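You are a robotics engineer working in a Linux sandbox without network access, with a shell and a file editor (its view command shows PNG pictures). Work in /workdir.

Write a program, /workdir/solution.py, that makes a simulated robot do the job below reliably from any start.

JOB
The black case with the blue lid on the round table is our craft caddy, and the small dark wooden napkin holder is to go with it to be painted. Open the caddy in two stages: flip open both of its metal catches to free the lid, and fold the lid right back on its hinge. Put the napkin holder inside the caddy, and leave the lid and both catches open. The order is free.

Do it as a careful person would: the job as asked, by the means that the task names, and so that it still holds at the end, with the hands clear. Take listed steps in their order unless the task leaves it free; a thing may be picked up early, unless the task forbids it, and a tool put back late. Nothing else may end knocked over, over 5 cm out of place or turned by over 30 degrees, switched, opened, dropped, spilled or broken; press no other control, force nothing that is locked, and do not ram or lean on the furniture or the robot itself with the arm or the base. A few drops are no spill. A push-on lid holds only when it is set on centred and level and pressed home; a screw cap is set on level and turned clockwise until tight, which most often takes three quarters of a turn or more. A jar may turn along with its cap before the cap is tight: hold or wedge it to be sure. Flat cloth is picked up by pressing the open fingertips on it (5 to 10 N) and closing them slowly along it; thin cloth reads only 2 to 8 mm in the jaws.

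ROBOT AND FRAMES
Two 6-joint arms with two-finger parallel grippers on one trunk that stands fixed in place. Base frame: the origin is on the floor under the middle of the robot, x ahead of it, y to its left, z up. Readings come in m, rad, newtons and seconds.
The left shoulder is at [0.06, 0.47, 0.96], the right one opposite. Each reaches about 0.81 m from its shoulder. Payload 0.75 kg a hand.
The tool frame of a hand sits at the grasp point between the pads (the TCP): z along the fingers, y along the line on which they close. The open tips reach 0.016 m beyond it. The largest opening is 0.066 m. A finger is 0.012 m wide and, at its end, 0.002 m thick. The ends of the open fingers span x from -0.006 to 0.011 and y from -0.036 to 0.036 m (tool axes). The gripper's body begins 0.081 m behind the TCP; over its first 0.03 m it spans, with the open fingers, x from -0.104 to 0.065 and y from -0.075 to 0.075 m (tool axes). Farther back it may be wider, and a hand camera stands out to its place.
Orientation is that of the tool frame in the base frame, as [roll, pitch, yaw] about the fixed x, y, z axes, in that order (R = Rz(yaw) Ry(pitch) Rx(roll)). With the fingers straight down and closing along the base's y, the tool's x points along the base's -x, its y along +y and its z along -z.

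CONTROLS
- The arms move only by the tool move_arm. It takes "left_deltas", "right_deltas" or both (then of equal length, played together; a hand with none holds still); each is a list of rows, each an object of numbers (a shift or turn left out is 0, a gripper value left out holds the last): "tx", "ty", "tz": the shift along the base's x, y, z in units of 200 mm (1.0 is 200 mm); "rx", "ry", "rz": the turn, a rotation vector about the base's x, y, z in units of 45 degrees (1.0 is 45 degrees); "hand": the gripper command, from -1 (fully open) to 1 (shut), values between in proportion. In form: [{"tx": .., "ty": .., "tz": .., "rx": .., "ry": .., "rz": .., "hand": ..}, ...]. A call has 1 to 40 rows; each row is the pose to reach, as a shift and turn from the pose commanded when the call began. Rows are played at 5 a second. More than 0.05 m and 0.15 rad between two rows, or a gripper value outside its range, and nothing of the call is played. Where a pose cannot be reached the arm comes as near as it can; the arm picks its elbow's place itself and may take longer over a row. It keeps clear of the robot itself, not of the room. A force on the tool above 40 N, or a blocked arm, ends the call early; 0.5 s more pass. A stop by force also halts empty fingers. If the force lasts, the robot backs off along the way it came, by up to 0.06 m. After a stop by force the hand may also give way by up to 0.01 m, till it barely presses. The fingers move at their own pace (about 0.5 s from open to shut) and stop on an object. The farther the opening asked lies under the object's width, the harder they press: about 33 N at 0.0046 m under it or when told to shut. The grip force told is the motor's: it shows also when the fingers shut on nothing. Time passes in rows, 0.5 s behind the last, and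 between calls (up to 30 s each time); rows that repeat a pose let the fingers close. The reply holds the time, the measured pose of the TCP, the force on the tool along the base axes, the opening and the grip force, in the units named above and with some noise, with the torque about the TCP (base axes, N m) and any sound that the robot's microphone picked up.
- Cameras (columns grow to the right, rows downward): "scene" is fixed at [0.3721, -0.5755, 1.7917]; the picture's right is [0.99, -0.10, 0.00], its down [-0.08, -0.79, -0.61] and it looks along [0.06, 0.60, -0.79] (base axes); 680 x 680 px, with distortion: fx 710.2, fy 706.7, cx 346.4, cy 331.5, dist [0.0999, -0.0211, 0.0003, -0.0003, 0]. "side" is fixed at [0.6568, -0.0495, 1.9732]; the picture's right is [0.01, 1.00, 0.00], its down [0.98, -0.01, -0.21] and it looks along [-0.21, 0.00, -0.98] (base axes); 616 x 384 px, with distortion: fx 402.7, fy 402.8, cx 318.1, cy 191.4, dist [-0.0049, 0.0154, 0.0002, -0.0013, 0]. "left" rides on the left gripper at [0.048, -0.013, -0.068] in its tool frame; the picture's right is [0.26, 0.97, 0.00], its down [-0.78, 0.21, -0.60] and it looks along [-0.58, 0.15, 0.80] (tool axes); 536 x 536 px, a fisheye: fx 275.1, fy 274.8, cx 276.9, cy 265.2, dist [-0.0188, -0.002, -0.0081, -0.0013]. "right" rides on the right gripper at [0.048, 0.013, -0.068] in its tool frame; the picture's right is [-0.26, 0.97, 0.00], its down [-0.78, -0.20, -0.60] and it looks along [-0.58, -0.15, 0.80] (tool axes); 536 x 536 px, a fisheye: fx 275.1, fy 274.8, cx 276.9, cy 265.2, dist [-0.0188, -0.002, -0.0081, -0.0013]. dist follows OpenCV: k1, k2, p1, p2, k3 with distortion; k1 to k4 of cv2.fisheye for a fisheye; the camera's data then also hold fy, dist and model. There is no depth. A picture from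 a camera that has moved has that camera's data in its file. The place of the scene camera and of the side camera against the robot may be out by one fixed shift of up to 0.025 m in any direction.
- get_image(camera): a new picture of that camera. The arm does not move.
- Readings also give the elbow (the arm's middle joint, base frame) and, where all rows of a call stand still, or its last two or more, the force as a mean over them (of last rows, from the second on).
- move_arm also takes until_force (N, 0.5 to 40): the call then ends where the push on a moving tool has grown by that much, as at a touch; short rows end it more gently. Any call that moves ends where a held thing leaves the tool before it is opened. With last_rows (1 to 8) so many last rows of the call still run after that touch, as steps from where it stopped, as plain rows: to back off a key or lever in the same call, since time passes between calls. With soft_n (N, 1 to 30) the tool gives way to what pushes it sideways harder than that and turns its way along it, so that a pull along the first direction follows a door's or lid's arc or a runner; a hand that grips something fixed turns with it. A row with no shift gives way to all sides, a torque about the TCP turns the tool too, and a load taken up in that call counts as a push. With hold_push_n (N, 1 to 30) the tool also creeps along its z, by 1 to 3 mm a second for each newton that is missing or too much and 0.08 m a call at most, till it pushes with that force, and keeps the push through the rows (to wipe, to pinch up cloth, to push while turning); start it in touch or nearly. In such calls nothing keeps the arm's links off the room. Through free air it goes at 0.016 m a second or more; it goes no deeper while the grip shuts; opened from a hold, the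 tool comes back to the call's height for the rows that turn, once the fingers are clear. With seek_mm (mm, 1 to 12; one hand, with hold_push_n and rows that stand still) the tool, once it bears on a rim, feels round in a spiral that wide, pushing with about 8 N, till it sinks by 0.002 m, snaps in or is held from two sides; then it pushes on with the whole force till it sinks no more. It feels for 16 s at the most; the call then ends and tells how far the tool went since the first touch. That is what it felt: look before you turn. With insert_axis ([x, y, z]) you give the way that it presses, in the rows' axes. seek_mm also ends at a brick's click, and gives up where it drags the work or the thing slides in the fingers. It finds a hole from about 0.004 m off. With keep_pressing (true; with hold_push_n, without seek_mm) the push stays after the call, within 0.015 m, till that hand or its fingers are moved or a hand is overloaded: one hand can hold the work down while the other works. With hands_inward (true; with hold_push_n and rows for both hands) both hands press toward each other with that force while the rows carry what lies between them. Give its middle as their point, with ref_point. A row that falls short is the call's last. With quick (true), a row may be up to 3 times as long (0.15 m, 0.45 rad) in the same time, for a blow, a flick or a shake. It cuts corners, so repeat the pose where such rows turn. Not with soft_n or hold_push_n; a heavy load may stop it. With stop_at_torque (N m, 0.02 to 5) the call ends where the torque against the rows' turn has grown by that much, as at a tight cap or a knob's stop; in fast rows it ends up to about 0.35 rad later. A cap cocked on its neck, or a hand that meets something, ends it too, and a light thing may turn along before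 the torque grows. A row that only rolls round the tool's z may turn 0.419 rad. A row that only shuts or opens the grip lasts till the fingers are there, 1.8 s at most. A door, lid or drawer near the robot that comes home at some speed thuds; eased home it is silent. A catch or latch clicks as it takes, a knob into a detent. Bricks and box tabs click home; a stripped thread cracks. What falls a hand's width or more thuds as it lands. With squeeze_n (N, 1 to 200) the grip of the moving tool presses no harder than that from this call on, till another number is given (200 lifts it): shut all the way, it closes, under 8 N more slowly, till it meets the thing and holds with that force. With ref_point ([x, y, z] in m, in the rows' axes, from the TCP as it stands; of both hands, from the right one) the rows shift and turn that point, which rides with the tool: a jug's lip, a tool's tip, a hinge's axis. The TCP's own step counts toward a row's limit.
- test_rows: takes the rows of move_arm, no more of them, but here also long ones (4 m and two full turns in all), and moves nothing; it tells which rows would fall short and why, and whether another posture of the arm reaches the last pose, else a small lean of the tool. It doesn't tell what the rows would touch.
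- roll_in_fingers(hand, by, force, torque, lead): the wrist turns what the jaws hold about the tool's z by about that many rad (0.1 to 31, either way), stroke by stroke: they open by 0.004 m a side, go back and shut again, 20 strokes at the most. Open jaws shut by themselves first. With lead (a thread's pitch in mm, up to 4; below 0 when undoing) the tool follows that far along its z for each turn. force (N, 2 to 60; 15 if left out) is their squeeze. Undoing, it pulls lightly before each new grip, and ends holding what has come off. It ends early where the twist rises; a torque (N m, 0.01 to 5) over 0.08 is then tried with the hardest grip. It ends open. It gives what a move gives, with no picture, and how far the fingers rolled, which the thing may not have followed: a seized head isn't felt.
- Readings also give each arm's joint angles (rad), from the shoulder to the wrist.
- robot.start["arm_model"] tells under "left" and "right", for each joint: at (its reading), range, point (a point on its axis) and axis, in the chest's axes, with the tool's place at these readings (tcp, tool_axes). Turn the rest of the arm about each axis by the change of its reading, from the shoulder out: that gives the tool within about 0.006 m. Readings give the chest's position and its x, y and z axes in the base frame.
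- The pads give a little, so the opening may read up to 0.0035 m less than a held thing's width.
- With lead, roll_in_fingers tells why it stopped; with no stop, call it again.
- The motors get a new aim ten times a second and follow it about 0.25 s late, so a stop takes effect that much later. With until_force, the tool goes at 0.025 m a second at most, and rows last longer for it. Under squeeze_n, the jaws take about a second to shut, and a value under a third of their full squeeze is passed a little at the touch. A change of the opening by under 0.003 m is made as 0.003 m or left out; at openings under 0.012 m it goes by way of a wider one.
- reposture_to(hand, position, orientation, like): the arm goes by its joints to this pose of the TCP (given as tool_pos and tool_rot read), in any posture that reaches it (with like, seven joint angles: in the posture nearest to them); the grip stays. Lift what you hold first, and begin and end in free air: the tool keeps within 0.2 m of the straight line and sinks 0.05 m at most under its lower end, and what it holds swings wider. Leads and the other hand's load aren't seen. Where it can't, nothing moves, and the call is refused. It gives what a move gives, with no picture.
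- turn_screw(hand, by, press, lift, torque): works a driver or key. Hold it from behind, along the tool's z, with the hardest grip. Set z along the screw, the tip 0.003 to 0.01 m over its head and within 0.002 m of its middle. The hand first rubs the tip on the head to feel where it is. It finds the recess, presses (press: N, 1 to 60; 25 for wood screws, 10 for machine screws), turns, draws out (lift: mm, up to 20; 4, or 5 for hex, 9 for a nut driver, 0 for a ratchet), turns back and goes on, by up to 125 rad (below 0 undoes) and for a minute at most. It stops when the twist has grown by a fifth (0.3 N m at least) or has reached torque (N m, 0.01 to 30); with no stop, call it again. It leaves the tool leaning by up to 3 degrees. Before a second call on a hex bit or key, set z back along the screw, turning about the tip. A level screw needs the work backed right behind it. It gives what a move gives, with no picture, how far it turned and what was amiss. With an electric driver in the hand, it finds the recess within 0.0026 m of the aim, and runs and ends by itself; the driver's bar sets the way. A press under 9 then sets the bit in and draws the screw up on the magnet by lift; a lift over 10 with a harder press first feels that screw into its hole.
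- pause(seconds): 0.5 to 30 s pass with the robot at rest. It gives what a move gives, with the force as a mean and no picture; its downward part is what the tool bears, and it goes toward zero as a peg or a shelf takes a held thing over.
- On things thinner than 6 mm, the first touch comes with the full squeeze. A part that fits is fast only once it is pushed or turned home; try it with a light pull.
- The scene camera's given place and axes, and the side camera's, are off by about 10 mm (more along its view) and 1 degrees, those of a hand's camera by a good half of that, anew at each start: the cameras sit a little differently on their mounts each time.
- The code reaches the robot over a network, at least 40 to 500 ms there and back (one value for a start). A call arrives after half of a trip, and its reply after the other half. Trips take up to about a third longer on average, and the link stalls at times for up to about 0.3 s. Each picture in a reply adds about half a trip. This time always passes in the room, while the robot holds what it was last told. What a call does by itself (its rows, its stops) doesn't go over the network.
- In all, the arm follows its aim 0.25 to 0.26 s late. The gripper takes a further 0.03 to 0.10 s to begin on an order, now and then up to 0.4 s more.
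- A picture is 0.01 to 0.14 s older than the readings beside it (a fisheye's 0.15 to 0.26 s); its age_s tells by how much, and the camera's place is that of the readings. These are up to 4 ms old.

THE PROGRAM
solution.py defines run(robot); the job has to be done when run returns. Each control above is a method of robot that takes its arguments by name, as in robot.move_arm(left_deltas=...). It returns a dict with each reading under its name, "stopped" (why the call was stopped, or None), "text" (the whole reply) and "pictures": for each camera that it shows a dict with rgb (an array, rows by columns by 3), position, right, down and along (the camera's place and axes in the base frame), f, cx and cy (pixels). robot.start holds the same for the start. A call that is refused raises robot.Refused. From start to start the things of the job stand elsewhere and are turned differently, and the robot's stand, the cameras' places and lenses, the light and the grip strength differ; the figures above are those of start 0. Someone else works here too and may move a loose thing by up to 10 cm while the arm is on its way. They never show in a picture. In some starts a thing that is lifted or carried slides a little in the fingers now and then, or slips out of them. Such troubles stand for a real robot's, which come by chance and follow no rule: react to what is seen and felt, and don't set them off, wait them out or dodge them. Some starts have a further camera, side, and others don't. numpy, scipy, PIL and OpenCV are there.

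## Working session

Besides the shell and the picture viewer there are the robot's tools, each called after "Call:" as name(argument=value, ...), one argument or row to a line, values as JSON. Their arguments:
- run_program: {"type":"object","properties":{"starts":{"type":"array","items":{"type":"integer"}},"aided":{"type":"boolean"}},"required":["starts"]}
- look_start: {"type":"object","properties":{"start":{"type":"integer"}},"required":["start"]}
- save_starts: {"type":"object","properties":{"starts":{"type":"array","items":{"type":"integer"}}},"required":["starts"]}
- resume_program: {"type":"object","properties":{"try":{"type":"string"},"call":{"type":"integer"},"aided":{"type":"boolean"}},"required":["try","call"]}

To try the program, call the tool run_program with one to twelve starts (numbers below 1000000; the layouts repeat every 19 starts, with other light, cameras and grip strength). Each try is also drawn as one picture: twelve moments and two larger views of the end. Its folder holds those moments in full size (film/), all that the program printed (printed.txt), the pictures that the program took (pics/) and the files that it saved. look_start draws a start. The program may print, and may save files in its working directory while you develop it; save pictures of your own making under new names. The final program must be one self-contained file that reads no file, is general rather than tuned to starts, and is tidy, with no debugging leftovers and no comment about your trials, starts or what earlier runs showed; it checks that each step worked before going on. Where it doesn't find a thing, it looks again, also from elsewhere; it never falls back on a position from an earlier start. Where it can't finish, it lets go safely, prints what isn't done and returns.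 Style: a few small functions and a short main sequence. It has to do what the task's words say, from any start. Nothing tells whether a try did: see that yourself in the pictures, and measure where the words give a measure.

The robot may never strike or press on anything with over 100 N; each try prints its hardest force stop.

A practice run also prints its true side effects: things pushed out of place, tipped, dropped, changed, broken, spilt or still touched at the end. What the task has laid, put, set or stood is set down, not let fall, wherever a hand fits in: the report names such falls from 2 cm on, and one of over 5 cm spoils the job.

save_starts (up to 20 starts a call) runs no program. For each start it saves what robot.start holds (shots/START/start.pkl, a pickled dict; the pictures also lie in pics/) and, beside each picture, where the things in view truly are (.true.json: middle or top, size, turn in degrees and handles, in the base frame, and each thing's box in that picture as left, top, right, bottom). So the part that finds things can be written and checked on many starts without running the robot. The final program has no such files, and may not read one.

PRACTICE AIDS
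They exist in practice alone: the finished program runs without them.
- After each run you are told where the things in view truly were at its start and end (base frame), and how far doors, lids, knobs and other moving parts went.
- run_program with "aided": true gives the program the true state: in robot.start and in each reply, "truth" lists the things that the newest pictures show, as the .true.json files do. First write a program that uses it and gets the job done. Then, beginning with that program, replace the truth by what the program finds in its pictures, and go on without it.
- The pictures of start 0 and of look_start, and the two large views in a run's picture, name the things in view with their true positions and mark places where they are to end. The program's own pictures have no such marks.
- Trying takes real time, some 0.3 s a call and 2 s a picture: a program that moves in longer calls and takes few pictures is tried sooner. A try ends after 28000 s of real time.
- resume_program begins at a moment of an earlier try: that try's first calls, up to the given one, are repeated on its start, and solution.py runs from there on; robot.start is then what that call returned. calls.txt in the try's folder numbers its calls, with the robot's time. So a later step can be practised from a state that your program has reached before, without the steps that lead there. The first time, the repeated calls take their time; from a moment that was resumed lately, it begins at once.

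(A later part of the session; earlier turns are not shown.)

```bash
cd /workdir; cat > summ.py <<'E'
import json,pickle,glob,os,sys
import numpy as np
for s in map(int,sys.argv[1:]) if len(sys.argv)>1 else range(19):
    st=pickle.load(open(f'shots/{s}/start.pkl','rb'))
    T={}
    for f in glob.glob(f'shots/{s}/pics/*.true.json'):
        for t in json.load(open(f))['things']: T[t['name']]=t
    print('==',s,list(st['pictures']), st['pictures']['scene']['position'],st['pictures']['scene']['along'],st['pictures']['scene']['rgb'].shape, st['chest position'], st['left_tool_pos'])
    for n,t in T.items():
        print('   ',n,{k:v for k,v in t.items() if k not in('name','box','moves','now','tilt')})
E
python3 summ.py
```

```text
== 0 ['scene', 'right', 'left', 'side'] [ 0.3721 -0.5755  1.7917] [ 0.0638  0.6047 -0.7939] (680, 680, 3) [0.0001, 0.0, 0.96] [0.3003, 0.4699, 1.1578]
    left catch of the tool box {'centre': [0.378, -0.231, 0.987], 'handles': [[0.375, -0.243, 1.003]], 'axis': [0.97, -0.26, 0.0], 'pivot': [0.378, -0.231, 0.934], 'shut_open': [0.0, 95.0]}
    right catch of the tool box {'centre': [0.594, -0.289, 0.987], 'handles': [[0.591, -0.301, 1.003]], 'axis': [0.97, -0.26, 0.0], 'pivot': [0.594, -0.289, 0.934], 'shut_open': [0.0, 95.0]}
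    tool box lid {'centre': [0.515, -0.153, 0.997], 'handles': [[0.487, -0.255, 0.96]], 'axis': [-0.97, 0.26, 0.0], 'pivot': [0.543, -0.05, 0.954], 'shut_open': [0.0, 105.0]}
    napkin holder {'centre': [0.511, 0.102, 0.867], 'size': [0.1, 0.05, 0.075], 'yaw': -57.0, 'foot_top_z': [0.83, 0.905]}
    tool box {'centre': [0.515, -0.152, 0.891], 'size': [0.4, 0.208, 0.123], 'yaw': -15.0, 'foot_top_z': [0.83, 0.953]}
    blue reel of thread {'centre': [0.5, -0.522, 0.85], 'size': [0.03, 0.029, 0.04], 'yaw': 90.0, 'foot_top_z': [0.83, 0.87]}
== 1 ['scene', 'right', 'left', 'side'] [-0.1624 -0.5948  2.026 ] [ 0.4952  0.381  -0.7808] (680, 680, 3) [0.0001, -0.0, 0.9599] [0.3003, 0.4695, 1.1578]
    left catch of the tool box {'centre': [0.399, -0.153, 0.987], 'handles': [[0.397, -0.165, 1.003]], 'axis': [0.99, -0.16, 0.0], 'pivot': [0.399, -0.154, 0.934], 'shut_open': [0.0, 95.0]}
    right catch of the tool box {'centre': [0.62, -0.189, 0.987], 'handles': [[0.618, -0.201, 1.003]], 'axis': [0.99, -0.16, 0.0], 'pivot': [0.62, -0.189, 0.934], 'shut_open': [0.0, 95.0]}
    tool box lid {'centre': [0.527, -0.062, 0.997], 'handles': [[0.51, -0.167, 0.96]], 'axis': [-0.99, 0.16, 0.0], 'pivot': [0.544, 0.044, 0.954], 'shut_open': [0.0, 105.0]}
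    napkin holder {'centre': [0.563, 0.248, 0.867], 'size': [0.1, 0.05, 0.075], 'yaw': -100.0, 'foot_top_z': [0.83, 0.905]}
    tool box {'centre': [0.527, -0.061, 0.891], 'size': [0.4, 0.208, 0.123], 'yaw': -9.0, 'foot_top_z': [0.83, 0.953]}
== 2 ['scene', 'right', 'left', 'side'] [0.914  0.4798 1.6579] [-0.6093 -0.4328 -0.6644] (680, 680, 3) [-0.0, 0.0002, 0.9599] [0.3, 0.4698, 1.158]
    left catch of the tool box {'centre': [0.562, 0.134, 0.987], 'handles': [[0.557, 0.145, 1.003]], 'axis': [-0.94, -0.35, 0.0], 'pivot': [0.561, 0.134, 0.934], 'shut_open': [0.0, 95.0]}
    right catch of the tool box {'centre': [0.352, 0.055, 0.987], 'handles': [[0.348, 0.067, 1.003]], 'axis': [-0.94, -0.35, 0.0], 'pivot': [0.352, 0.055, 0.934], 'shut_open': [0.0, 95.0]}
    tool box lid {'centre': [0.496, -0.009, 0.997], 'handles': [[0.458, 0.09, 0.96]], 'axis': [0.94, 0.35, 0.0], 'pivot': [0.533, -0.109, 0.954], 'shut_open': [0.0, 105.0]}
    napkin holder {'centre': [0.516, 0.269, 0.867], 'size': [0.1, 0.05, 0.075], 'yaw': -104.0, 'foot_top_z': [0.83, 0.905]}
    tool box {'centre': [0.496, -0.01, 0.891], 'size': [0.4, 0.208, 0.123], 'yaw': -159.0, 'foot_top_z': [0.83, 0.953]}
    blue reel of thread {'centre': [0.5, -0.378, 0.85], 'size': [0.03, 0.029, 0.04], 'yaw': 90.0, 'foot_top_z': [0.83, 0.87]}
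== 3 ['scene', 'right', 'left', 'side'] [ 0.8035 -0.5353  1.842 ] [-0.3639  0.4274 -0.8276] (680, 680, 3) [-0.0, 0.0, 0.96] [0.3002, 0.4697, 1.1571]
    left catch of the tool box {'centre': [0.504, -0.229, 0.987], 'handles': [[0.501, -0.242, 1.003]], 'axis': [0.98, -0.21, 0.0], 'pivot': [0.504, -0.23, 0.934], 'shut_open': [0.0, 95.0]}
    right catch of the tool box {'centre': [0.723, -0.277, 0.987], 'handles': [[0.72, -0.289, 1.003]], 'axis': [0.98, -0.21, 0.0], 'pivot': [0.723, -0.277, 0.934], 'shut_open': [0.0, 95.0]}
    tool box lid {'centre': [0.637, -0.145, 0.997], 'handles': [[0.614, -0.249, 0.96]], 'axis': [-0.98, 0.21, 0.0], 'pivot': [0.659, -0.04, 0.954], 'shut_open': [0.0, 105.0]}
    napkin holder {'centre': [0.549, 0.182, 0.867], 'size': [0.1, 0.05, 0.075], 'yaw': -88.0, 'foot_top_z': [0.83, 0.905]}
    tool box {'centre': [0.637, -0.144, 0.891], 'size': [0.4, 0.208, 0.123], 'yaw': -12.0, 'foot_top_z': [0.83, 0.953]}
== 4 ['scene', 'right', 'left', 'side'] [ 0.649  -0.762   1.5738] [-0.2828  0.7135 -0.6411] (680, 680, 3) [0.0002, 0.0001, 0.9601] [0.2999, 0.4703, 1.1572]
    left catch of the tool box {'centre': [0.375, -0.217, 0.987], 'handles': [[0.369, -0.228, 1.003]], 'axis': [0.86, -0.5, 0.0], 'pivot': [0.375, -0.217, 0.934], 'shut_open': [0.0, 95.0]}
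    right catch of the tool box {'centre': [0.568, -0.33, 0.987], 'handles': [[0.562, -0.341, 1.003]], 'axis': [0.86, -0.5, 0.0], 'pivot': [0.568, -0.33, 0.934], 'shut_open': [0.0, 95.0]}
    tool box lid {'centre': [0.527, -0.178, 0.997], 'handles': [[0.474, -0.269, 0.96]], 'axis': [-0.86, 0.5, 0.0], 'pivot': [0.581, -0.085, 0.954], 'shut_open': [0.0, 105.0]}
    napkin holder {'centre': [0.506, 0.264, 0.867], 'size': [0.1, 0.05, 0.075], 'yaw': -47.0, 'foot_top_z': [0.83, 0.905]}
    tool box {'centre': [0.528, -0.177, 0.891], 'size': [0.4, 0.208, 0.123], 'yaw': -30.0, 'foot_top_z': [0.83, 0.953]}
    blue reel of thread {'centre': [0.457, -0.4, 0.85], 'size': [0.03, 0.029, 0.04], 'yaw': 90.0, 'foot_top_z': [0.83, 0.87]}
== 5 ['scene', 'right', 'left', 'side'] [0.9027 0.5393 1.6611] [-0.5861 -0.4561 -0.6697] (680, 680, 3) [-0.0, -0.0001, 0.9601] [0.3004, 0.4702, 1.1574]
    left catch of the tool box {'centre': [0.622, 0.175, 0.987], 'handles': [[0.621, 0.187, 1.003]], 'axis': [-1.0, -0.08, 0.0], 'pivot': [0.622, 0.175, 0.934], 'shut_open': [0.0, 95.0]}
    right catch of the tool box {'centre': [0.399, 0.158, 0.987], 'handles': [[0.398, 0.17, 1.003]], 'axis': [-1.0, -0.08, 0.0], 'pivot': [0.399, 0.158, 0.934], 'shut_open': [0.0, 95.0]}
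    tool box lid {'centre': [0.519, 0.056, 0.997], 'handles': [[0.511, 0.162, 0.96]], 'axis': [1.0, 0.08, 0.0], 'pivot': [0.527, -0.051, 0.954], 'shut_open': [0.0, 105.0]}
    napkin holder {'centre': [0.48, 0.302, 0.867], 'size': [0.1, 0.05, 0.075], 'yaw': 37.0, 'foot_top_z': [0.83, 0.905]}
    tool box {'centre': [0.519, 0.055, 0.891], 'size': [0.4, 0.208, 0.123], 'yaw': -176.0, 'foot_top_z': [0.83, 0.953]}
    blue reel of thread {'centre': [0.464, -0.4, 0.85], 'size': [0.03, 0.029, 0.04], 'yaw': 90.0, 'foot_top_z': [0.83, 0.87]}
== 6 ['scene', 'right', 'left', 'side'] [ 0.7729 -0.62    1.7889] [-0.3591  0.4316 -0.8275] (680, 680, 3) [-0.0, -0.0001, 0.9601] [0.2998, 0.4701, 1.1578]
    left catch of the tool box {'centre': [0.491, -0.206, 0.987], 'handles': [[0.483, -0.215, 1.003]], 'axis': [0.75, -0.66, 0.0], 'pivot': [0.491, -0.206, 0.934], 'shut_open': [0.0, 95.0]}
    right catch of the tool box {'centre': [0.66, -0.353, 0.987], 'handles': [[0.652, -0.362, 1.003]], 'axis': [0.75, -0.66, 0.0], 'pivot': [0.66, -0.353, 0.934], 'shut_open': [0.0, 95.0]}
    tool box lid {'centre': [0.648, -0.196, 0.997], 'handles': [[0.579, -0.276, 0.96]], 'axis': [-0.75, 0.66, 0.0], 'pivot': [0.719, -0.115, 0.954], 'shut_open': [0.0, 105.0]}
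    napkin holder {'centre': [0.544, 0.286, 0.867], 'size': [0.1, 0.05, 0.075], 'yaw': 60.0, 'foot_top_z': [0.83, 0.905]}
    tool box {'centre': [0.649, -0.195, 0.891], 'size': [0.4, 0.208, 0.123], 'yaw': -41.0, 'foot_top_z': [0.83, 0.953]}
    blue reel of thread {'centre': [0.55, -0.484, 0.85], 'size': [0.03, 0.029, 0.04], 'yaw': 90.0, 'foot_top_z': [0.83, 0.87]}
== 7 ['scene', 'right', 'left', 'side'] [1.2851 0.2111 1.6622] [-0.7861 -0.2375 -0.5706] (680, 680, 3) [-0.0, 0.0001, 0.9598] [0.2999, 0.4707, 1.1577]
    left catch of the tool box {'centre': [0.711, -0.17, 0.987], 'handles': [[0.709, -0.158, 1.003]], 'axis': [-0.99, -0.17, 0.0], 'pivot': [0.711, -0.17, 0.934], 'shut_open': [0.0, 95.0]}
    right catch of the tool box {'centre': [0.49, -0.208, 0.987], 'handles': [[0.488, -0.196, 1.003]], 'axis': [-0.99, -0.17, 0.0], 'pivot': [0.49, -0.207, 0.934], 'shut_open': [0.0, 95.0]}
    tool box lid {'centre': [0.619, -0.298, 0.997], 'handles': [[0.601, -0.194, 0.96]], 'axis': [0.99, 0.17, 0.0], 'pivot': [0.637, -0.403, 0.954], 'shut_open': [0.0, 105.0]}
    napkin holder {'centre': [0.569, 0.132, 0.867], 'size': [0.1, 0.05, 0.075], 'yaw': -155.0, 'foot_top_z': [0.83, 0.905]}
    tool box {'centre': [0.619, -0.299, 0.891], 'size': [0.4, 0.208, 0.123], 'yaw': -170.0, 'foot_top_z': [0.83, 0.953]}
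    table window left curtain {'centre': [0.603, 0.616, 1.288], 'handles': [[0.598, 0.595, 1.29]], 'axis': [1.0, 0.0, 0.0], 'shut_open': [0.0, 0.2]}
== 8 ['scene', 'right', 'left', 'side'] [0.5065 0.7061 1.6994] [-0.0614 -0.7127 -0.6988] (680, 680, 3) [0.0001, -0.0001, 0.9601] [0.3, 0.47, 1.1577]
    left catch of the tool box {'centre': [0.588, 0.008, 0.987], 'handles': [[0.577, 0.013, 1.003]], 'axis': [-0.43, -0.9, 0.0], 'pivot': [0.588, 0.008, 0.934], 'shut_open': [0.0, 95.0]}
    right catch of the tool box {'centre': [0.492, -0.195, 0.987], 'handles': [[0.481, -0.189, 1.003]], 'axis': [-0.43, -0.9, 0.0], 'pivot': [0.492, -0.194, 0.934], 'shut_open': [0.0, 95.0]}
    tool box lid {'centre': [0.64, -0.141, 0.997], 'handles': [[0.544, -0.095, 0.96]], 'axis': [0.43, 0.9, 0.0], 'pivot': [0.737, -0.186, 0.954], 'shut_open': [0.0, 105.0]}
    napkin holder {'centre': [0.617, 0.196, 0.867], 'size': [0.1, 0.05, 0.075], 'yaw': -10.0, 'foot_top_z': [0.83, 0.905]}
    tool box {'centre': [0.641, -0.141, 0.891], 'size': [0.4, 0.208, 0.123], 'yaw': -115.0, 'foot_top_z': [0.83, 0.953]}
    blue reel of thread {'centre': [0.55, -0.471, 0.85], 'size': [0.03, 0.029, 0.04], 'yaw': 90.0, 'foot_top_z': [0.83, 0.87]}
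== 9 ['scene', 'right', 'left', 'side'] [1.1262 0.3884 1.6426] [-0.7186 -0.38   -0.5824] (680, 680, 3) [-0.0001, 0.0001, 0.9599] [0.3004, 0.4701, 1.1574]
    left catch of the tool box {'centre': [0.641, -0.207, 0.987], 'handles': [[0.644, -0.195, 1.003]], 'axis': [-0.97, 0.25, 0.0], 'pivot': [0.641, -0.206, 0.934], 'shut_open': [0.0, 95.0]}
    right catch of the tool box {'centre': [0.424, -0.151, 0.987], 'handles': [[0.427, -0.139, 1.003]], 'axis': [-0.97, 0.25, 0.0], 'pivot': [0.424, -0.151, 0.934], 'shut_open': [0.0, 95.0]}
    tool box lid {'centre': [0.505, -0.286, 0.997], 'handles': [[0.531, -0.183, 0.96]], 'axis': [0.97, -0.25, 0.0], 'pivot': [0.479, -0.39, 0.954], 'shut_open': [0.0, 105.0]}
    napkin holder {'centre': [0.528, 0.26, 0.867], 'size': [0.1, 0.05, 0.075], 'yaw': -69.0, 'foot_top_z': [0.83, 0.905]}
    tool box {'centre': [0.505, -0.287, 0.891], 'size': [0.4, 0.208, 0.123], 'yaw': 166.0, 'foot_top_z': [0.83, 0.953]}
    blue reel of thread {'centre': [0.546, -0.5, 0.85], 'size': [0.03, 0.029, 0.04], 'yaw': 90.0, 'foot_top_z': [0.83, 0.87]}
    table window left curtain {'centre': [0.603, 0.716, 1.288], 'handles': [[0.598, 0.695, 1.29]], 'axis': [1.0, 0.0, 0.0], 'shut_open': [0.0, 0.2]}
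== 10 ['scene', 'right', 'left', 'side'] [ 0.6047 -0.6585  1.7315] [-0.2136  0.6142 -0.7597] (680, 680, 3) [-0.0002, -0.0001, 0.9602] [0.3004, 0.4696, 1.1575]
    left catch of the tool box {'centre': [0.45, -0.17, 0.987], 'handles': [[0.45, -0.183, 1.003]], 'axis': [1.0, 0.03, 0.0], 'pivot': [0.45, -0.171, 0.934], 'shut_open': [0.0, 95.0]}
    right catch of the tool box {'centre': [0.674, -0.163, 0.987], 'handles': [[0.674, -0.175, 1.003]], 'axis': [1.0, 0.03, 0.0], 'pivot': [0.674, -0.163, 0.934], 'shut_open': [0.0, 95.0]}
    tool box lid {'centre': [0.558, -0.056, 0.997], 'handles': [[0.562, -0.162, 0.96]], 'axis': [-1.0, -0.03, 0.0], 'pivot': [0.554, 0.051, 0.954], 'shut_open': [0.0, 105.0]}
    napkin holder {'centre': [0.529, 0.391, 0.867], 'size': [0.1, 0.05, 0.075], 'yaw': -44.0, 'foot_top_z': [0.83, 0.905]}
    tool box {'centre': [0.558, -0.055, 0.891], 'size': [0.4, 0.208, 0.123], 'yaw': 2.0, 'foot_top_z': [0.83, 0.953]}
    blue reel of thread {'centre': [0.468, -0.3, 0.85], 'size': [0.03, 0.029, 0.04], 'yaw': 90.0, 'foot_top_z': [0.83, 0.87]}
== 11 ['scene', 'right', 'left', 'side'] [0.78   0.6513 1.5892] [-0.4455 -0.6613 -0.6036] (680, 680, 3) [-0.0, 0.0001, 0.9598] [0.3003, 0.47, 1.1577]
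    left catch of the tool box {'centre': [0.526, 0.053, 0.987], 'handles': [[0.517, 0.062, 1.003]], 'axis': [-0.72, -0.69, 0.0], 'pivot': [0.525, 0.053, 0.934], 'shut_open': [0.0, 95.0]}
    right catch of the tool box {'centre': [0.364, -0.102, 0.987], 'handles': [[0.355, -0.093, 1.003]], 'axis': [-0.72, -0.69, 0.0], 'pivot': [0.364, -0.102, 0.934], 'shut_open': [0.0, 95.0]}
    tool box lid {'centre': [0.521, -0.104, 0.997], 'handles': [[0.448, -0.028, 0.96]], 'axis': [0.72, 0.69, 0.0], 'pivot': [0.595, -0.182, 0.954], 'shut_open': [0.0, 105.0]}
    napkin holder {'centre': [0.541, 0.234, 0.867], 'size': [0.1, 0.05, 0.075], 'yaw': -49.0, 'foot_top_z': [0.83, 0.905]}
    tool box {'centre': [0.522, -0.105, 0.891], 'size': [0.4, 0.208, 0.123], 'yaw': -136.0, 'foot_top_z': [0.83, 0.953]}
    blue reel of thread {'centre': [0.5, -0.469, 0.85], 'size': [0.03, 0.029, 0.04], 'yaw': 90.0, 'foot_top_z': [0.83, 0.87]}
== 12 ['scene', 'right', 'left', 'side'] [-0.0673 -0.73    2.0097] [ 0.3343  0.5394 -0.7728] (680, 680, 3) [0.0001, -0.0, 0.96] [0.3002, 0.47, 1.158]
    left catch of the tool box {'centre': [0.412, 0.116, 0.987], 'handles': [[0.4, 0.118, 1.003]], 'axis': [-0.19, -0.98, 0.0], 'pivot': [0.412, 0.116, 0.934], 'shut_open': [0.0, 95.0]}
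    right catch of the tool box {'centre': [0.369, -0.104, 0.987], 'handles': [[0.357, -0.102, 1.003]], 'axis': [-0.19, -0.98, 0.0], 'pivot': [0.368, -0.104, 0.934], 'shut_open': [0.0, 95.0]}
    tool box lid {'centre': [0.499, -0.016, 0.997], 'handles': [[0.395, 0.005, 0.96]], 'axis': [0.19, 0.98, 0.0], 'pivot': [0.604, -0.037, 0.954], 'shut_open': [0.0, 105.0]}
    napkin holder {'centre': [0.484, 0.289, 0.867], 'size': [0.1, 0.05, 0.075], 'yaw': 15.0, 'foot_top_z': [0.83, 0.905]}
    tool box {'centre': [0.5, -0.016, 0.891], 'size': [0.4, 0.208, 0.123], 'yaw': -101.0, 'foot_top_z': [0.83, 0.953]}
    blue reel of thread {'centre': [0.461, -0.4, 0.85], 'size': [0.03, 0.029, 0.04], 'yaw': 90.0, 'foot_top_z': [0.83, 0.87]}
== 13 ['scene', 'right', 'left', 'side'] [ 0.5761 -0.6258  1.7242] [-0.2091  0.6082 -0.7657] (680, 680, 3) [0.0001, 0.0001, 0.9599] [0.2999, 0.4701, 1.158]
    left catch of the tool box {'centre': [0.384, 0.051, 0.987], 'handles': [[0.374, 0.044, 1.003]], 'axis': [0.55, -0.83, 0.0], 'pivot': [0.384, 0.05, 0.934], 'shut_open': [0.0, 95.0]}
    right catch of the tool box {'centre': [0.508, -0.136, 0.987], 'handles': [[0.498, -0.143, 1.003]], 'axis': [0.55, -0.83, 0.0], 'pivot': [0.508, -0.136, 0.934], 'shut_open': [0.0, 95.0]}
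    tool box lid {'centre': [0.538, 0.018, 0.997], 'handles': [[0.45, -0.04, 0.96]], 'axis': [-0.55, 0.83, 0.0], 'pivot': [0.627, 0.078, 0.954], 'shut_open': [0.0, 105.0]}
    napkin holder {'centre': [0.569, 0.329, 0.867], 'size': [0.1, 0.05, 0.075], 'yaw': 118.0, 'foot_top_z': [0.83, 0.905]}
    tool box {'centre': [0.539, 0.019, 0.891], 'size': [0.4, 0.208, 0.123], 'yaw': -56.0, 'foot_top_z': [0.83, 0.953]}
    blue reel of thread {'centre': [0.5, -0.325, 0.85], 'size': [0.03, 0.029, 0.04], 'yaw': 90.0, 'foot_top_z': [0.83, 0.87]}
== 14 ['scene', 'right', 'left', 'side'] [ 0.8429 -0.4839  1.7365] [-0.4712  0.5296 -0.7053] (680, 680, 3) [-0.0001, -0.0001, 0.9602] [0.3005, 0.4703, 1.1575]
    left catch of the tool box {'centre': [0.395, -0.038, 0.987], 'handles': [[0.396, -0.05, 1.003]], 'axis': [0.99, 0.12, 0.0], 'pivot': [0.395, -0.038, 0.934], 'shut_open': [0.0, 95.0]}
    right catch of the tool box {'centre': [0.617, -0.01, 0.987], 'handles': [[0.618, -0.022, 1.003]], 'axis': [0.99, 0.12, 0.0], 'pivot': [0.617, -0.01, 0.934], 'shut_open': [0.0, 95.0]}
    tool box lid {'centre': [0.492, 0.086, 0.997], 'handles': [[0.505, -0.019, 0.96]], 'axis': [-0.99, -0.12, 0.0], 'pivot': [0.479, 0.192, 0.954], 'shut_open': [0.0, 105.0]}
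    napkin holder {'centre': [0.573, 0.325, 0.867], 'size': [0.1, 0.05, 0.075], 'yaw': -168.0, 'foot_top_z': [0.83, 0.905]}
    tool box {'centre': [0.492, 0.087, 0.891], 'size': [0.4, 0.208, 0.123], 'yaw': 7.0, 'foot_top_z': [0.83, 0.953]}
    blue reel of thread {'centre': [0.5, -0.369, 0.85], 'size': [0.03, 0.029, 0.04], 'yaw': 90.0, 'foot_top_z': [0.83, 0.87]}
== 15 ['scene', 'right', 'left', 'side'] [ 0.3386 -0.7316  2.1557] [ 0.1521  0.5343 -0.8315] (680, 680, 3) [0.0, 0.0, 0.9597] [0.3003, 0.4695, 1.1578]
    left catch of the tool box {'centre': [0.52, -0.121, 0.987], 'handles': [[0.507, -0.122, 1.003]], 'axis': [0.06, -1.0, 0.0], 'pivot': [0.519, -0.121, 0.934], 'shut_open': [0.0, 95.0]}
    right catch of the tool box {'centre': [0.533, -0.345, 0.987], 'handles': [[0.521, -0.345, 1.003]], 'axis': [0.06, -1.0, 0.0], 'pivot': [0.533, -0.345, 0.934], 'shut_open': [0.0, 95.0]}
    tool box lid {'centre': [0.637, -0.226, 0.997], 'handles': [[0.531, -0.233, 0.96]], 'axis': [-0.06, 1.0, 0.0], 'pivot': [0.744, -0.22, 0.954], 'shut_open': [0.0, 105.0]}
    napkin holder {'centre': [0.423, 0.143, 0.867], 'size': [0.1, 0.05, 0.075], 'yaw': 110.0, 'foot_top_z': [0.83, 0.905]}
    tool box {'centre': [0.638, -0.226, 0.891], 'size': [0.4, 0.208, 0.123], 'yaw': -87.0, 'foot_top_z': [0.83, 0.953]}
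    blue reel of thread {'centre': [0.5, -0.564, 0.85], 'size': [0.03, 0.029, 0.04], 'yaw': 90.0, 'foot_top_z': [0.83, 0.87]}
    table window left curtain {'centre': [0.603, 0.716, 1.288], 'handles': [[0.598, 0.695, 1.29]], 'axis': [1.0, 0.0, 0.0], 'shut_open': [0.0, 0.2]}
== 16 ['scene', 'right', 'left', 'side'] [1.1173 0.2898 1.5718] [-0.7802 -0.2459 -0.5752] (680, 680, 3) [-0.0002, -0.0001, 0.96] [0.3003, 0.4702, 1.1578]
    left catch of the tool box {'centre': [0.601, -0.047, 0.987], 'handles': [[0.601, -0.035, 1.003]], 'axis': [-1.0, -0.04, 0.0], 'pivot': [0.601, -0.047, 0.934], 'shut_open': [0.0, 95.0]}
    right catch of the tool box {'centre': [0.378, -0.056, 0.987], 'handles': [[0.377, -0.044, 1.003]], 'axis': [-1.0, -0.04, 0.0], 'pivot': [0.378, -0.056, 0.934], 'shut_open': [0.0, 95.0]}
    tool box lid {'centre': [0.494, -0.162, 0.997], 'handles': [[0.49, -0.056, 0.96]], 'axis': [1.0, 0.04, 0.0], 'pivot': [0.498, -0.269, 0.954], 'shut_open': [0.0, 105.0]}
    napkin holder {'centre': [0.548, 0.33, 0.867], 'size': [0.1, 0.05, 0.075], 'yaw': 4.0, 'foot_top_z': [0.83, 0.905]}
    tool box {'centre': [0.494, -0.163, 0.891], 'size': [0.4, 0.208, 0.123], 'yaw': -178.0, 'foot_top_z': [0.83, 0.953]}
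    blue reel of thread {'centre': [0.5, -0.415, 0.85], 'size': [0.03, 0.029, 0.04], 'yaw': 90.0, 'foot_top_z': [0.83, 0.87]}
== 17 ['scene', 'right', 'left', 'side'] [0.9023 0.6892 1.5733] [-0.5248 -0.645  -0.5555] (680, 680, 3) [0.0001, 0.0002, 0.9601] [0.3001, 0.4703, 1.1576]
    left catch of the tool box {'centre': [0.684, 0.144, 0.987], 'handles': [[0.682, 0.156, 1.003]], 'axis': [-0.99, -0.15, 0.0], 'pivot': [0.683, 0.144, 0.934], 'shut_open': [0.0, 95.0]}
    right catch of the tool box {'centre': [0.462, 0.111, 0.987], 'handles': [[0.46, 0.123, 1.003]], 'axis': [-0.99, -0.15, 0.0], 'pivot': [0.462, 0.111, 0.934], 'shut_open': [0.0, 95.0]}
    tool box lid {'centre': [0.589, 0.018, 0.997], 'handles': [[0.573, 0.123, 0.96]], 'axis': [0.99, 0.15, 0.0], 'pivot': [0.604, -0.088, 0.954], 'shut_open': [0.0, 105.0]}
    napkin holder {'centre': [0.491, 0.253, 0.867], 'size': [0.1, 0.05, 0.075], 'yaw': 178.0, 'foot_top_z': [0.83, 0.905]}
    tool box {'centre': [0.589, 0.017, 0.891], 'size': [0.4, 0.208, 0.123], 'yaw': -172.0, 'foot_top_z': [0.83, 0.953]}
    blue reel of thread {'centre': [0.5, -0.429, 0.85], 'size': [0.03, 0.029, 0.04], 'yaw': 90.0, 'foot_top_z': [0.83, 0.87]}
    table window left curtain {'centre': [0.603, 0.716, 1.288], 'handles': [[0.598, 0.695, 1.29]], 'axis': [1.0, 0.0, 0.0], 'shut_open': [0.0, 0.2]}
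== 18 ['scene', 'right', 'left', 'side'] [0.7627 0.5722 1.7743] [-0.2393 -0.6118 -0.754 ] (680, 680, 3) [-0.0002, -0.0, 0.96] [0.3006, 0.4696, 1.1572]
    left catch of the tool box {'centre': [0.621, 0.055, 0.987], 'handles': [[0.613, 0.064, 1.003]], 'axis': [-0.74, -0.67, 0.0], 'pivot': [0.621, 0.055, 0.934], 'shut_open': [0.0, 95.0]}
    right catch of the tool box {'centre': [0.454, -0.095, 0.987], 'handles': [[0.446, -0.086, 1.003]], 'axis': [-0.74, -0.67, 0.0], 'pivot': [0.454, -0.094, 0.934], 'shut_open': [0.0, 95.0]}
    tool box lid {'centre': [0.611, -0.102, 0.997], 'handles': [[0.541, -0.023, 0.96]], 'axis': [0.74, 0.67, 0.0], 'pivot': [0.683, -0.182, 0.954], 'shut_open': [0.0, 105.0]}
    napkin holder {'centre': [0.475, 0.3, 0.867], 'size': [0.1, 0.05, 0.075], 'yaw': 103.0, 'foot_top_z': [0.83, 0.905]}
    tool box {'centre': [0.612, -0.103, 0.891], 'size': [0.4, 0.208, 0.123], 'yaw': -138.0, 'foot_top_z': [0.83, 0.953]}
    blue reel of thread {'centre': [0.5, -0.429, 0.85], 'size': [0.03, 0.029, 0.04], 'yaw': 90.0, 'foot_top_z': [0.83, 0.87]}
```

```bash
cd /workdir; mkdir -p view; python3 -c "
from PIL import Image, ImageDraw
import pickle
for part,rng in enumerate([range(0,9),range(9,19)]):
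    W=Image.new('RGB',(500*4,500*3))
    for i,s in enumerate(rng):
        st=pickle.load(open(f'shots/{s}/start.pkl','rb'))
        im=Image.fromarray(st['pictures']['scene']['rgb']).resize((500,500))
        ImageDraw.Draw(im).text((5,5),str(s),fill='yellow')
        W.paste(im,(500*(i%4),500*(i//4)))
    W.save(f'view/scenes{part}.png')
"
```

```text
(no output)
```

View /workdir/view/scenes0.png

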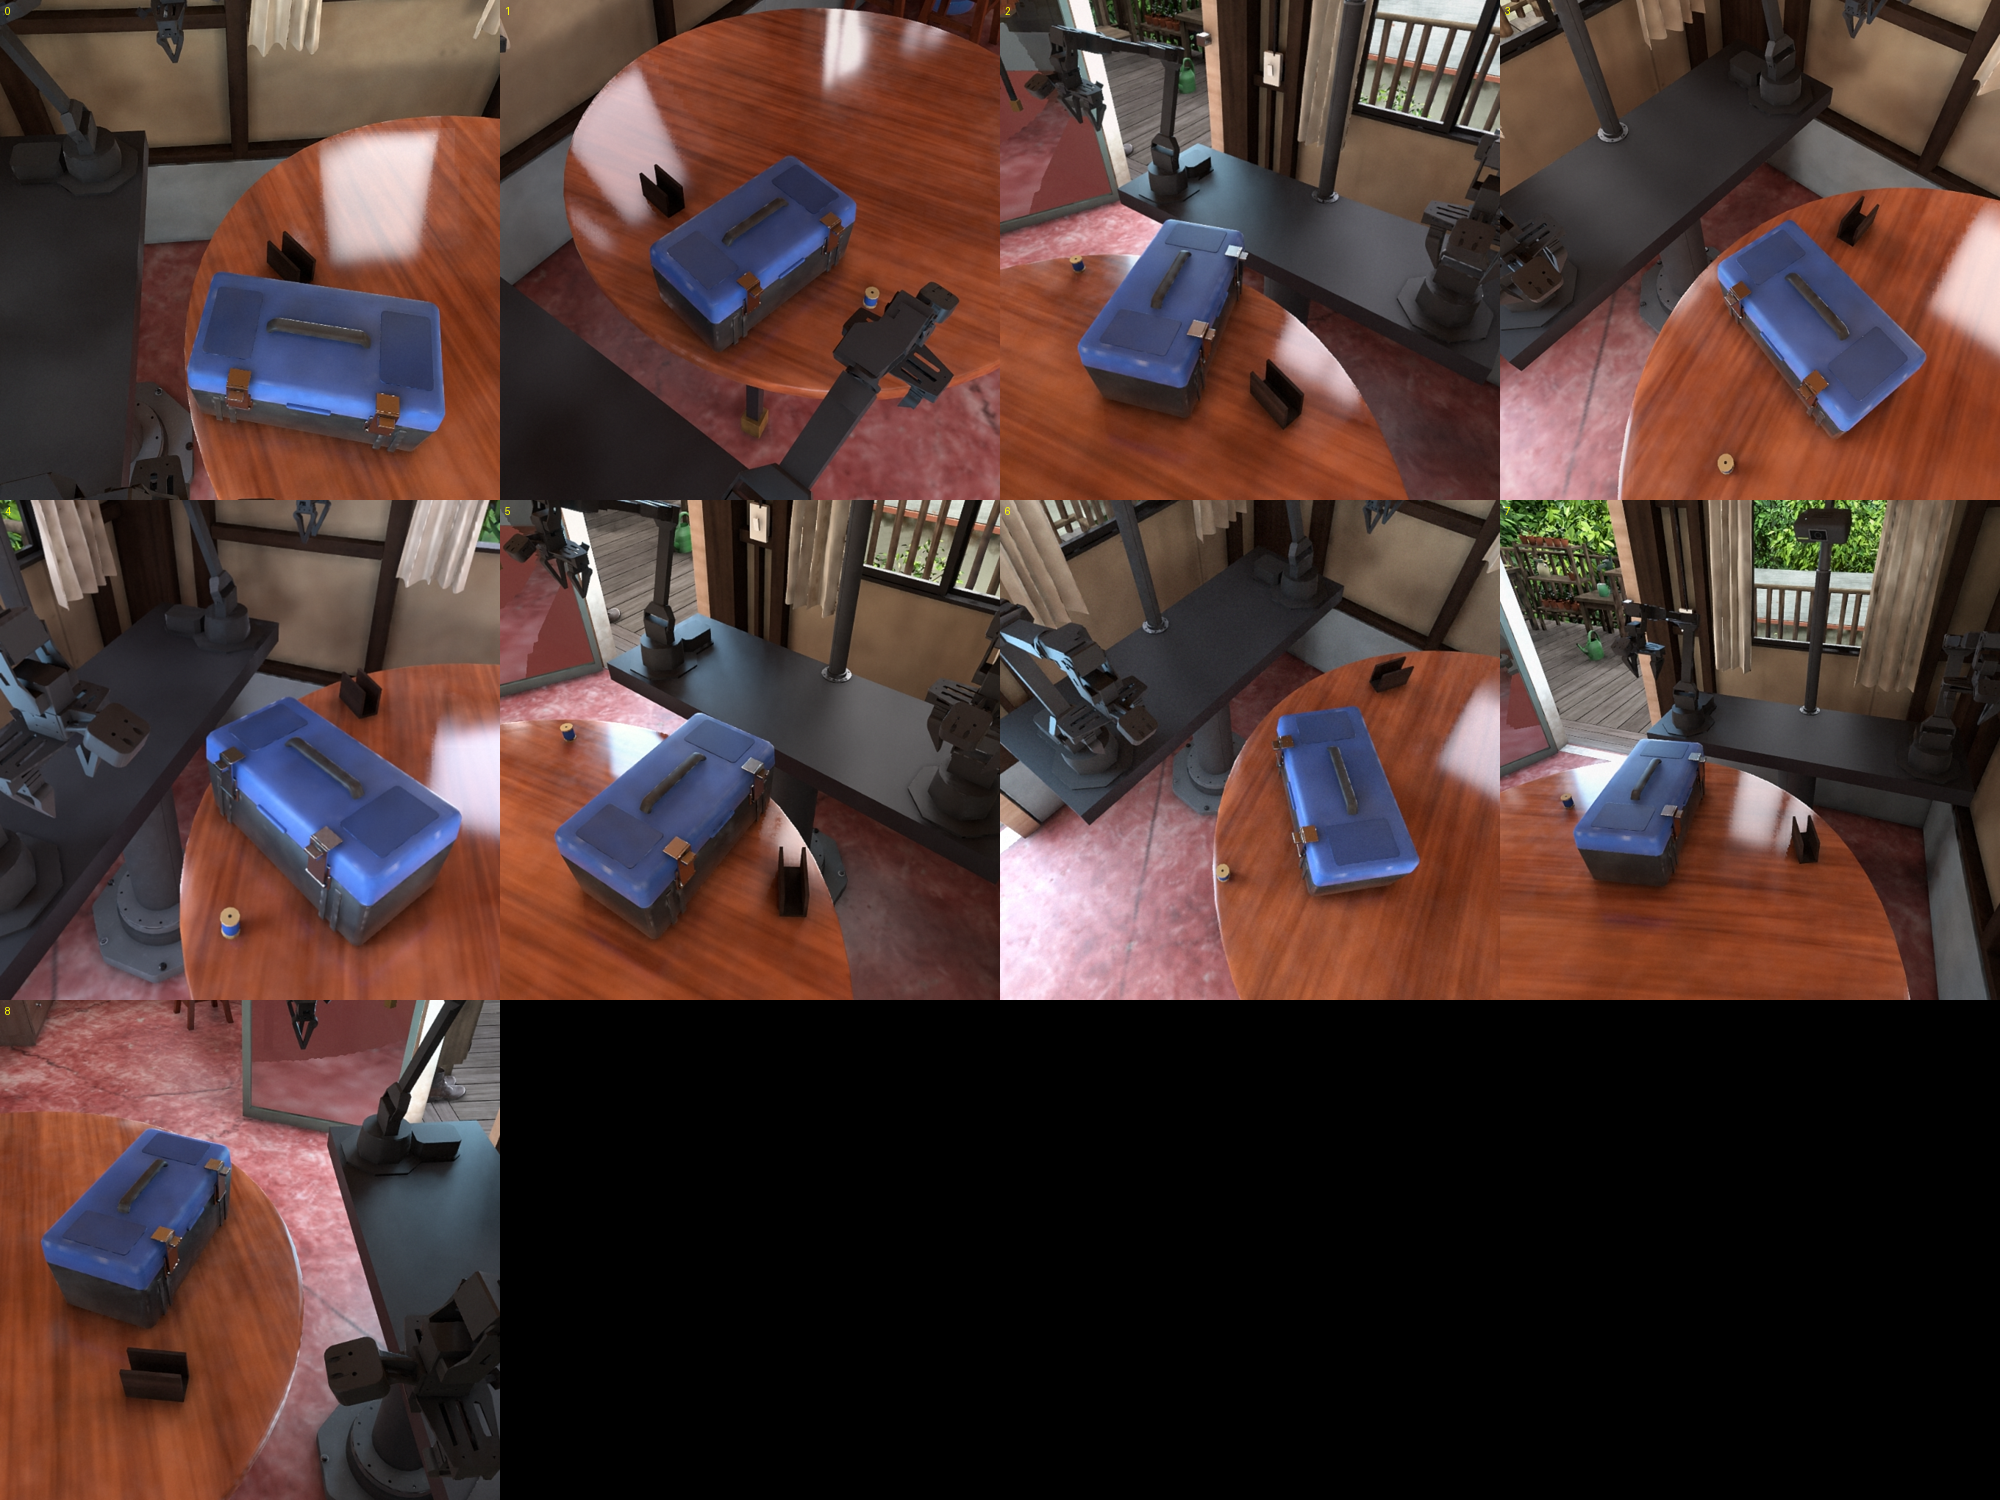

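View /workdir/view/scenes1.png

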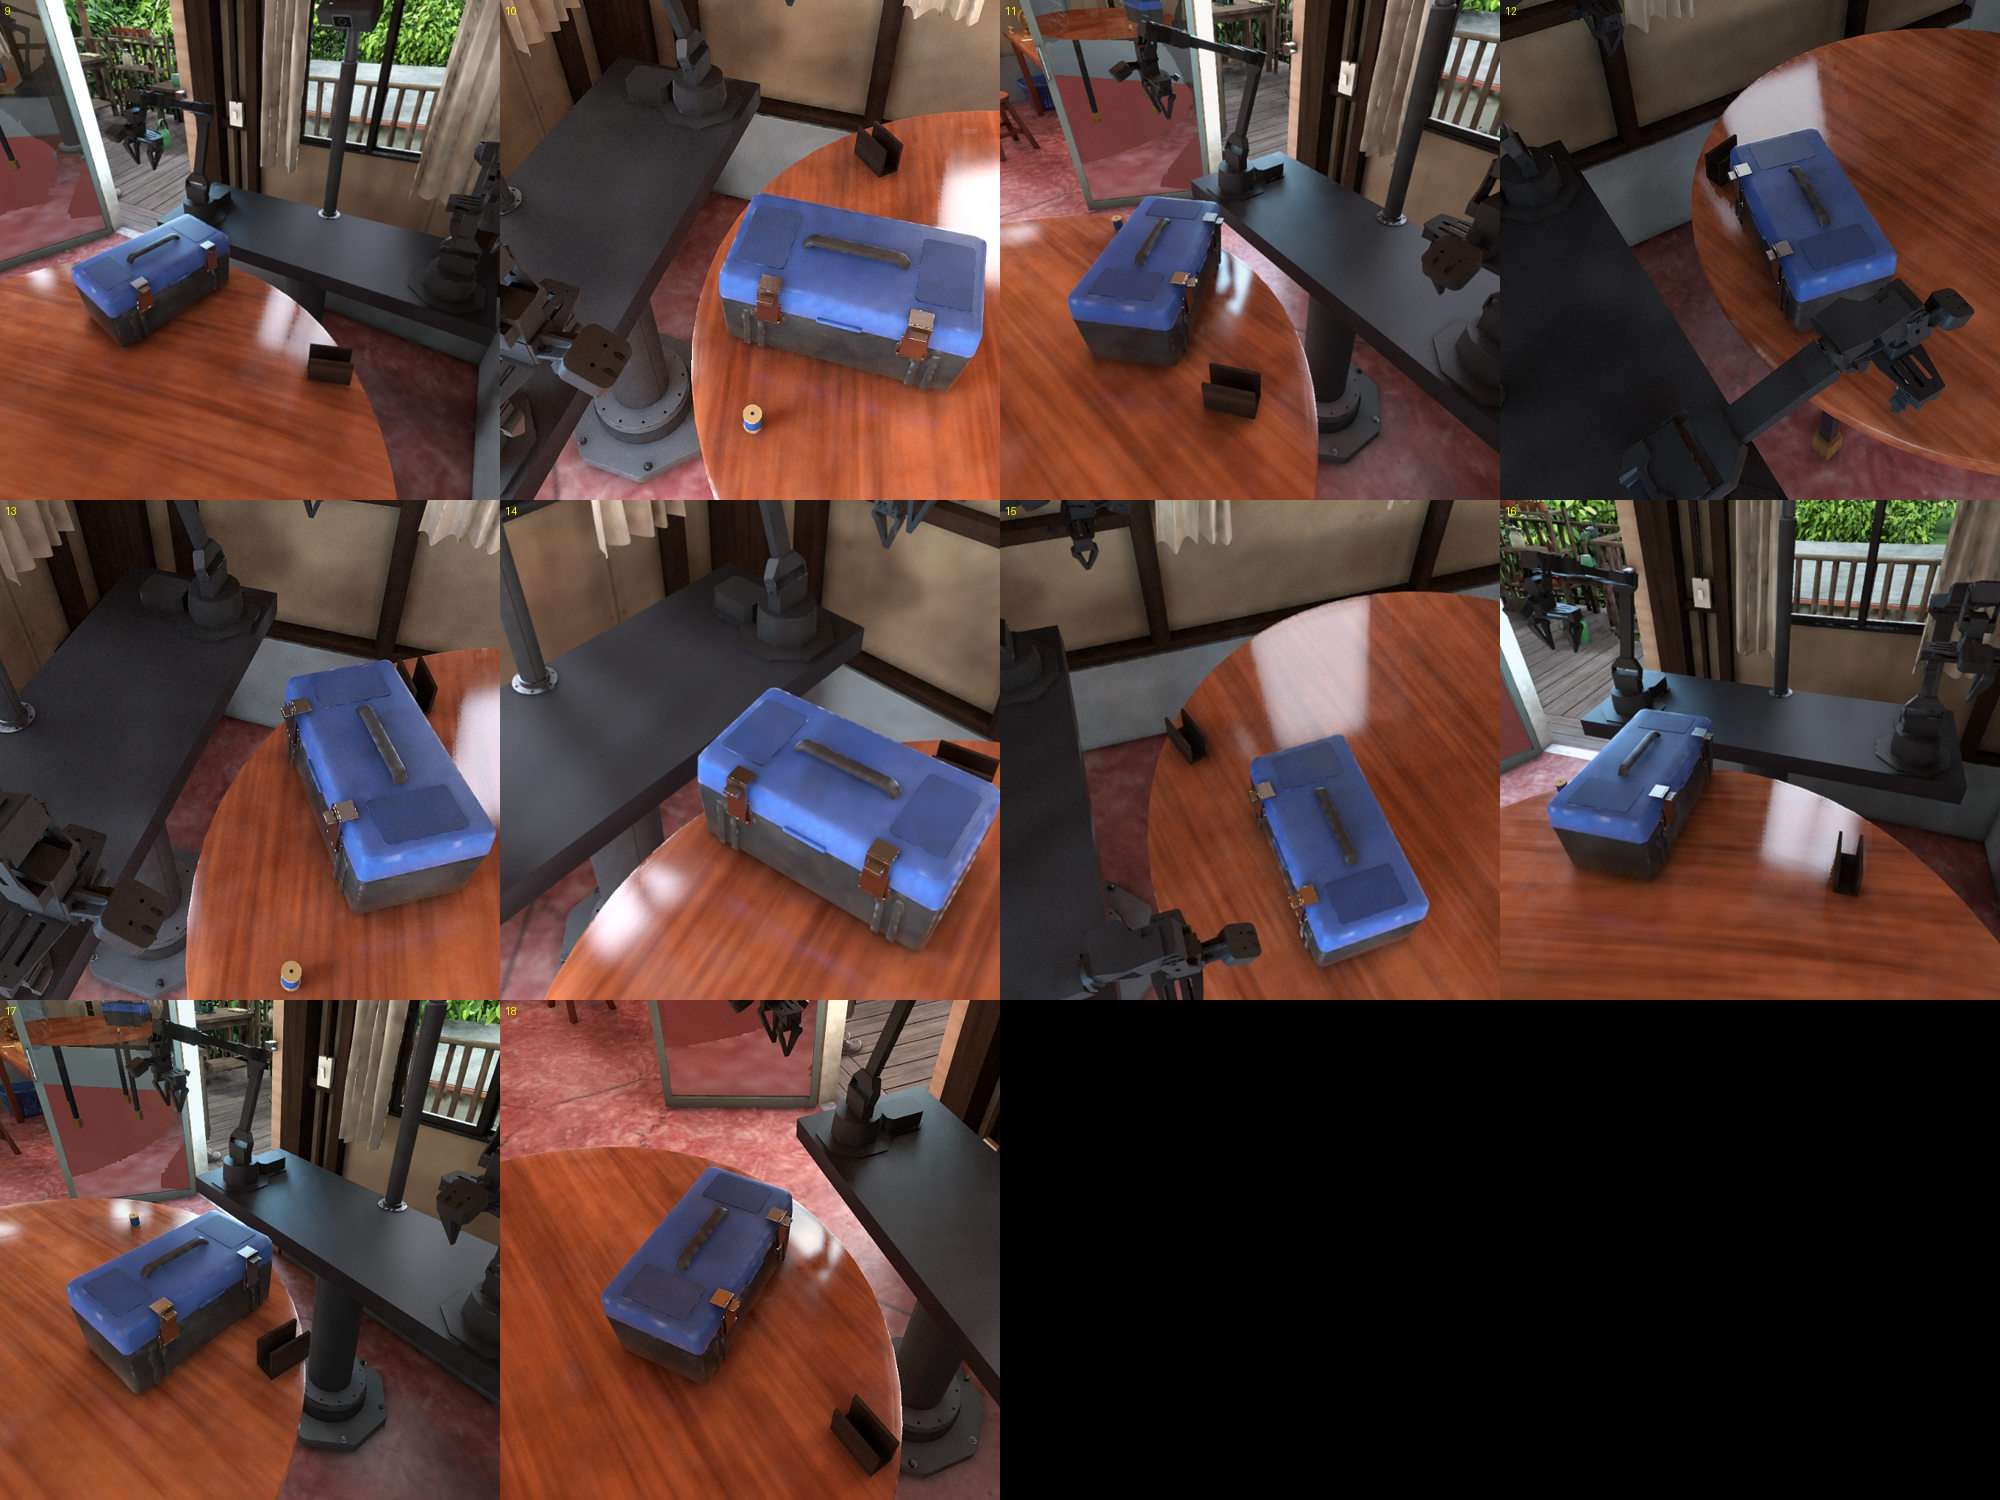

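```bash
cd /workdir; python3 -c "
from PIL import Image, ImageDraw
import pickle
W=Image.new('RGB',(400*5,250*4))
for i,s in enumerate(range(19)):
    st=pickle.load(open(f'shots/{s}/start.pkl','rb'))
    p=st['pictures']['side']
    print(s,p['position'],p['along'],p['rgb'].shape,p['f'], st['pictures']['scene']['f'], st['pictures']['left']['f'])
    im=Image.fromarray(p['rgb']).resize((400,250))
    ImageDraw.Draw(im).text((5,5),str(s),fill='yellow')
    W.paste(im,(400*(i%5),250*(i//5)))
W.save(f'view/sides.png')
import json
W=Image.new('RGB',(400*4,400*2))
for i,(s,n) in enumerate([(10,0),(10,1),(14,0),(14,1),(4,0),(4,1),(8,0),(13,1)]):
    st=pickle.load(open(f'shots/{s}/start.pkl','rb'))
    t=json.load(open(f'shots/{s}/pics/000_scene.true.json'))['things'][n]
    b=t['box'];cx=(b[0]+b[2])//2;cy=(b[1]+b[3])//2
    im=Image.fromarray(st['pictures']['scene']['rgb']).crop((cx-50,cy-50,cx+50,cy+50)).resize((400,400),Image.BICUBIC)
    W.paste(im,(400*(i%4),400*(i//4)))
W.save('view/catches.png')
"
```

```text
0 [ 0.6568 -0.0495  1.9732] [-0.2125  0.002  -0.9772] (384, 616, 3) 402.7 710.2 275.1
1 [ 0.5649 -0.0519  1.9962] [-0.1552 -0.0228 -0.9876] (384, 616, 3) 391.7 917.7 275.1
2 [0.2534 0.1209 1.9771] [ 0.1468 -0.0407 -0.9883] (384, 616, 3) 460.3 563.7 275.1
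3 [ 0.456  -0.0752  2.0421] [ 0.023  -0.0842 -0.9962] (384, 616, 3) 460.0 616.2 275.1
4 [ 0.29   -0.1296  2.0046] [ 0.0628 -0.0254 -0.9977] (384, 616, 3) 381.2 684.4 275.1
5 [0.3088 0.1526 1.9834] [ 0.1241 -0.0416 -0.9914] (384, 616, 3) 509.0 642.0 275.1
6 [ 0.5776 -0.0661  2.0517] [-0.1547  0.0736 -0.9852] (384, 616, 3) 264.7 535.1 275.1
7 [0.609  0.1498 2.0473] [-0.2137 -0.2155 -0.9528] (384, 616, 3) 462.5 505.9 275.1
8 [ 0.139  -0.0208  1.9528] [ 0.3463 -0.028  -0.9377] (384, 616, 3) 519.5 749.6 275.1
9 [0.6832 0.0999 2.0111] [-0.3023 -0.0838 -0.9495] (384, 616, 3) 493.4 499.7 275.1
10 [ 0.6783 -0.1145  1.9926] [-0.2701  0.0335 -0.9622] (384, 616, 3) 417.4 775.8 275.1
11 [0.4018 0.2419 1.9657] [-0.0442 -0.2337 -0.9713] (384, 616, 3) 511.7 559.7 275.1
12 [0.0475 0.0503 1.9346] [ 0.3164 -0.0476 -0.9474] (384, 616, 3) 446.9 917.7 275.1
13 [ 0.1822 -0.0978  1.9657] [ 0.2019  0.0747 -0.9766] (384, 616, 3) 519.8 789.4 275.1
14 [ 0.3322 -0.2004  1.9754] [ 0.09    0.2396 -0.9667] (384, 616, 3) 519.8 917.7 275.1
15 [ 0.6948 -0.1517  2.0073] [-0.2656  0.0218 -0.9638] (384, 616, 3) 402.6 917.7 275.1
16 [0.4489 0.3504 2.2973] [-0.032  -0.221  -0.9747] (384, 616, 3) 519.8 547.4 275.1
17 [0.7169 0.1494 1.9906] [-0.3248 -0.0828 -0.9421] (384, 616, 3) 420.7 582.6 275.1
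18 [0.2847 0.2889 1.9528] [ 0.119  -0.2984 -0.947 ] (384, 616, 3) 458.7 728.1 275.1
```

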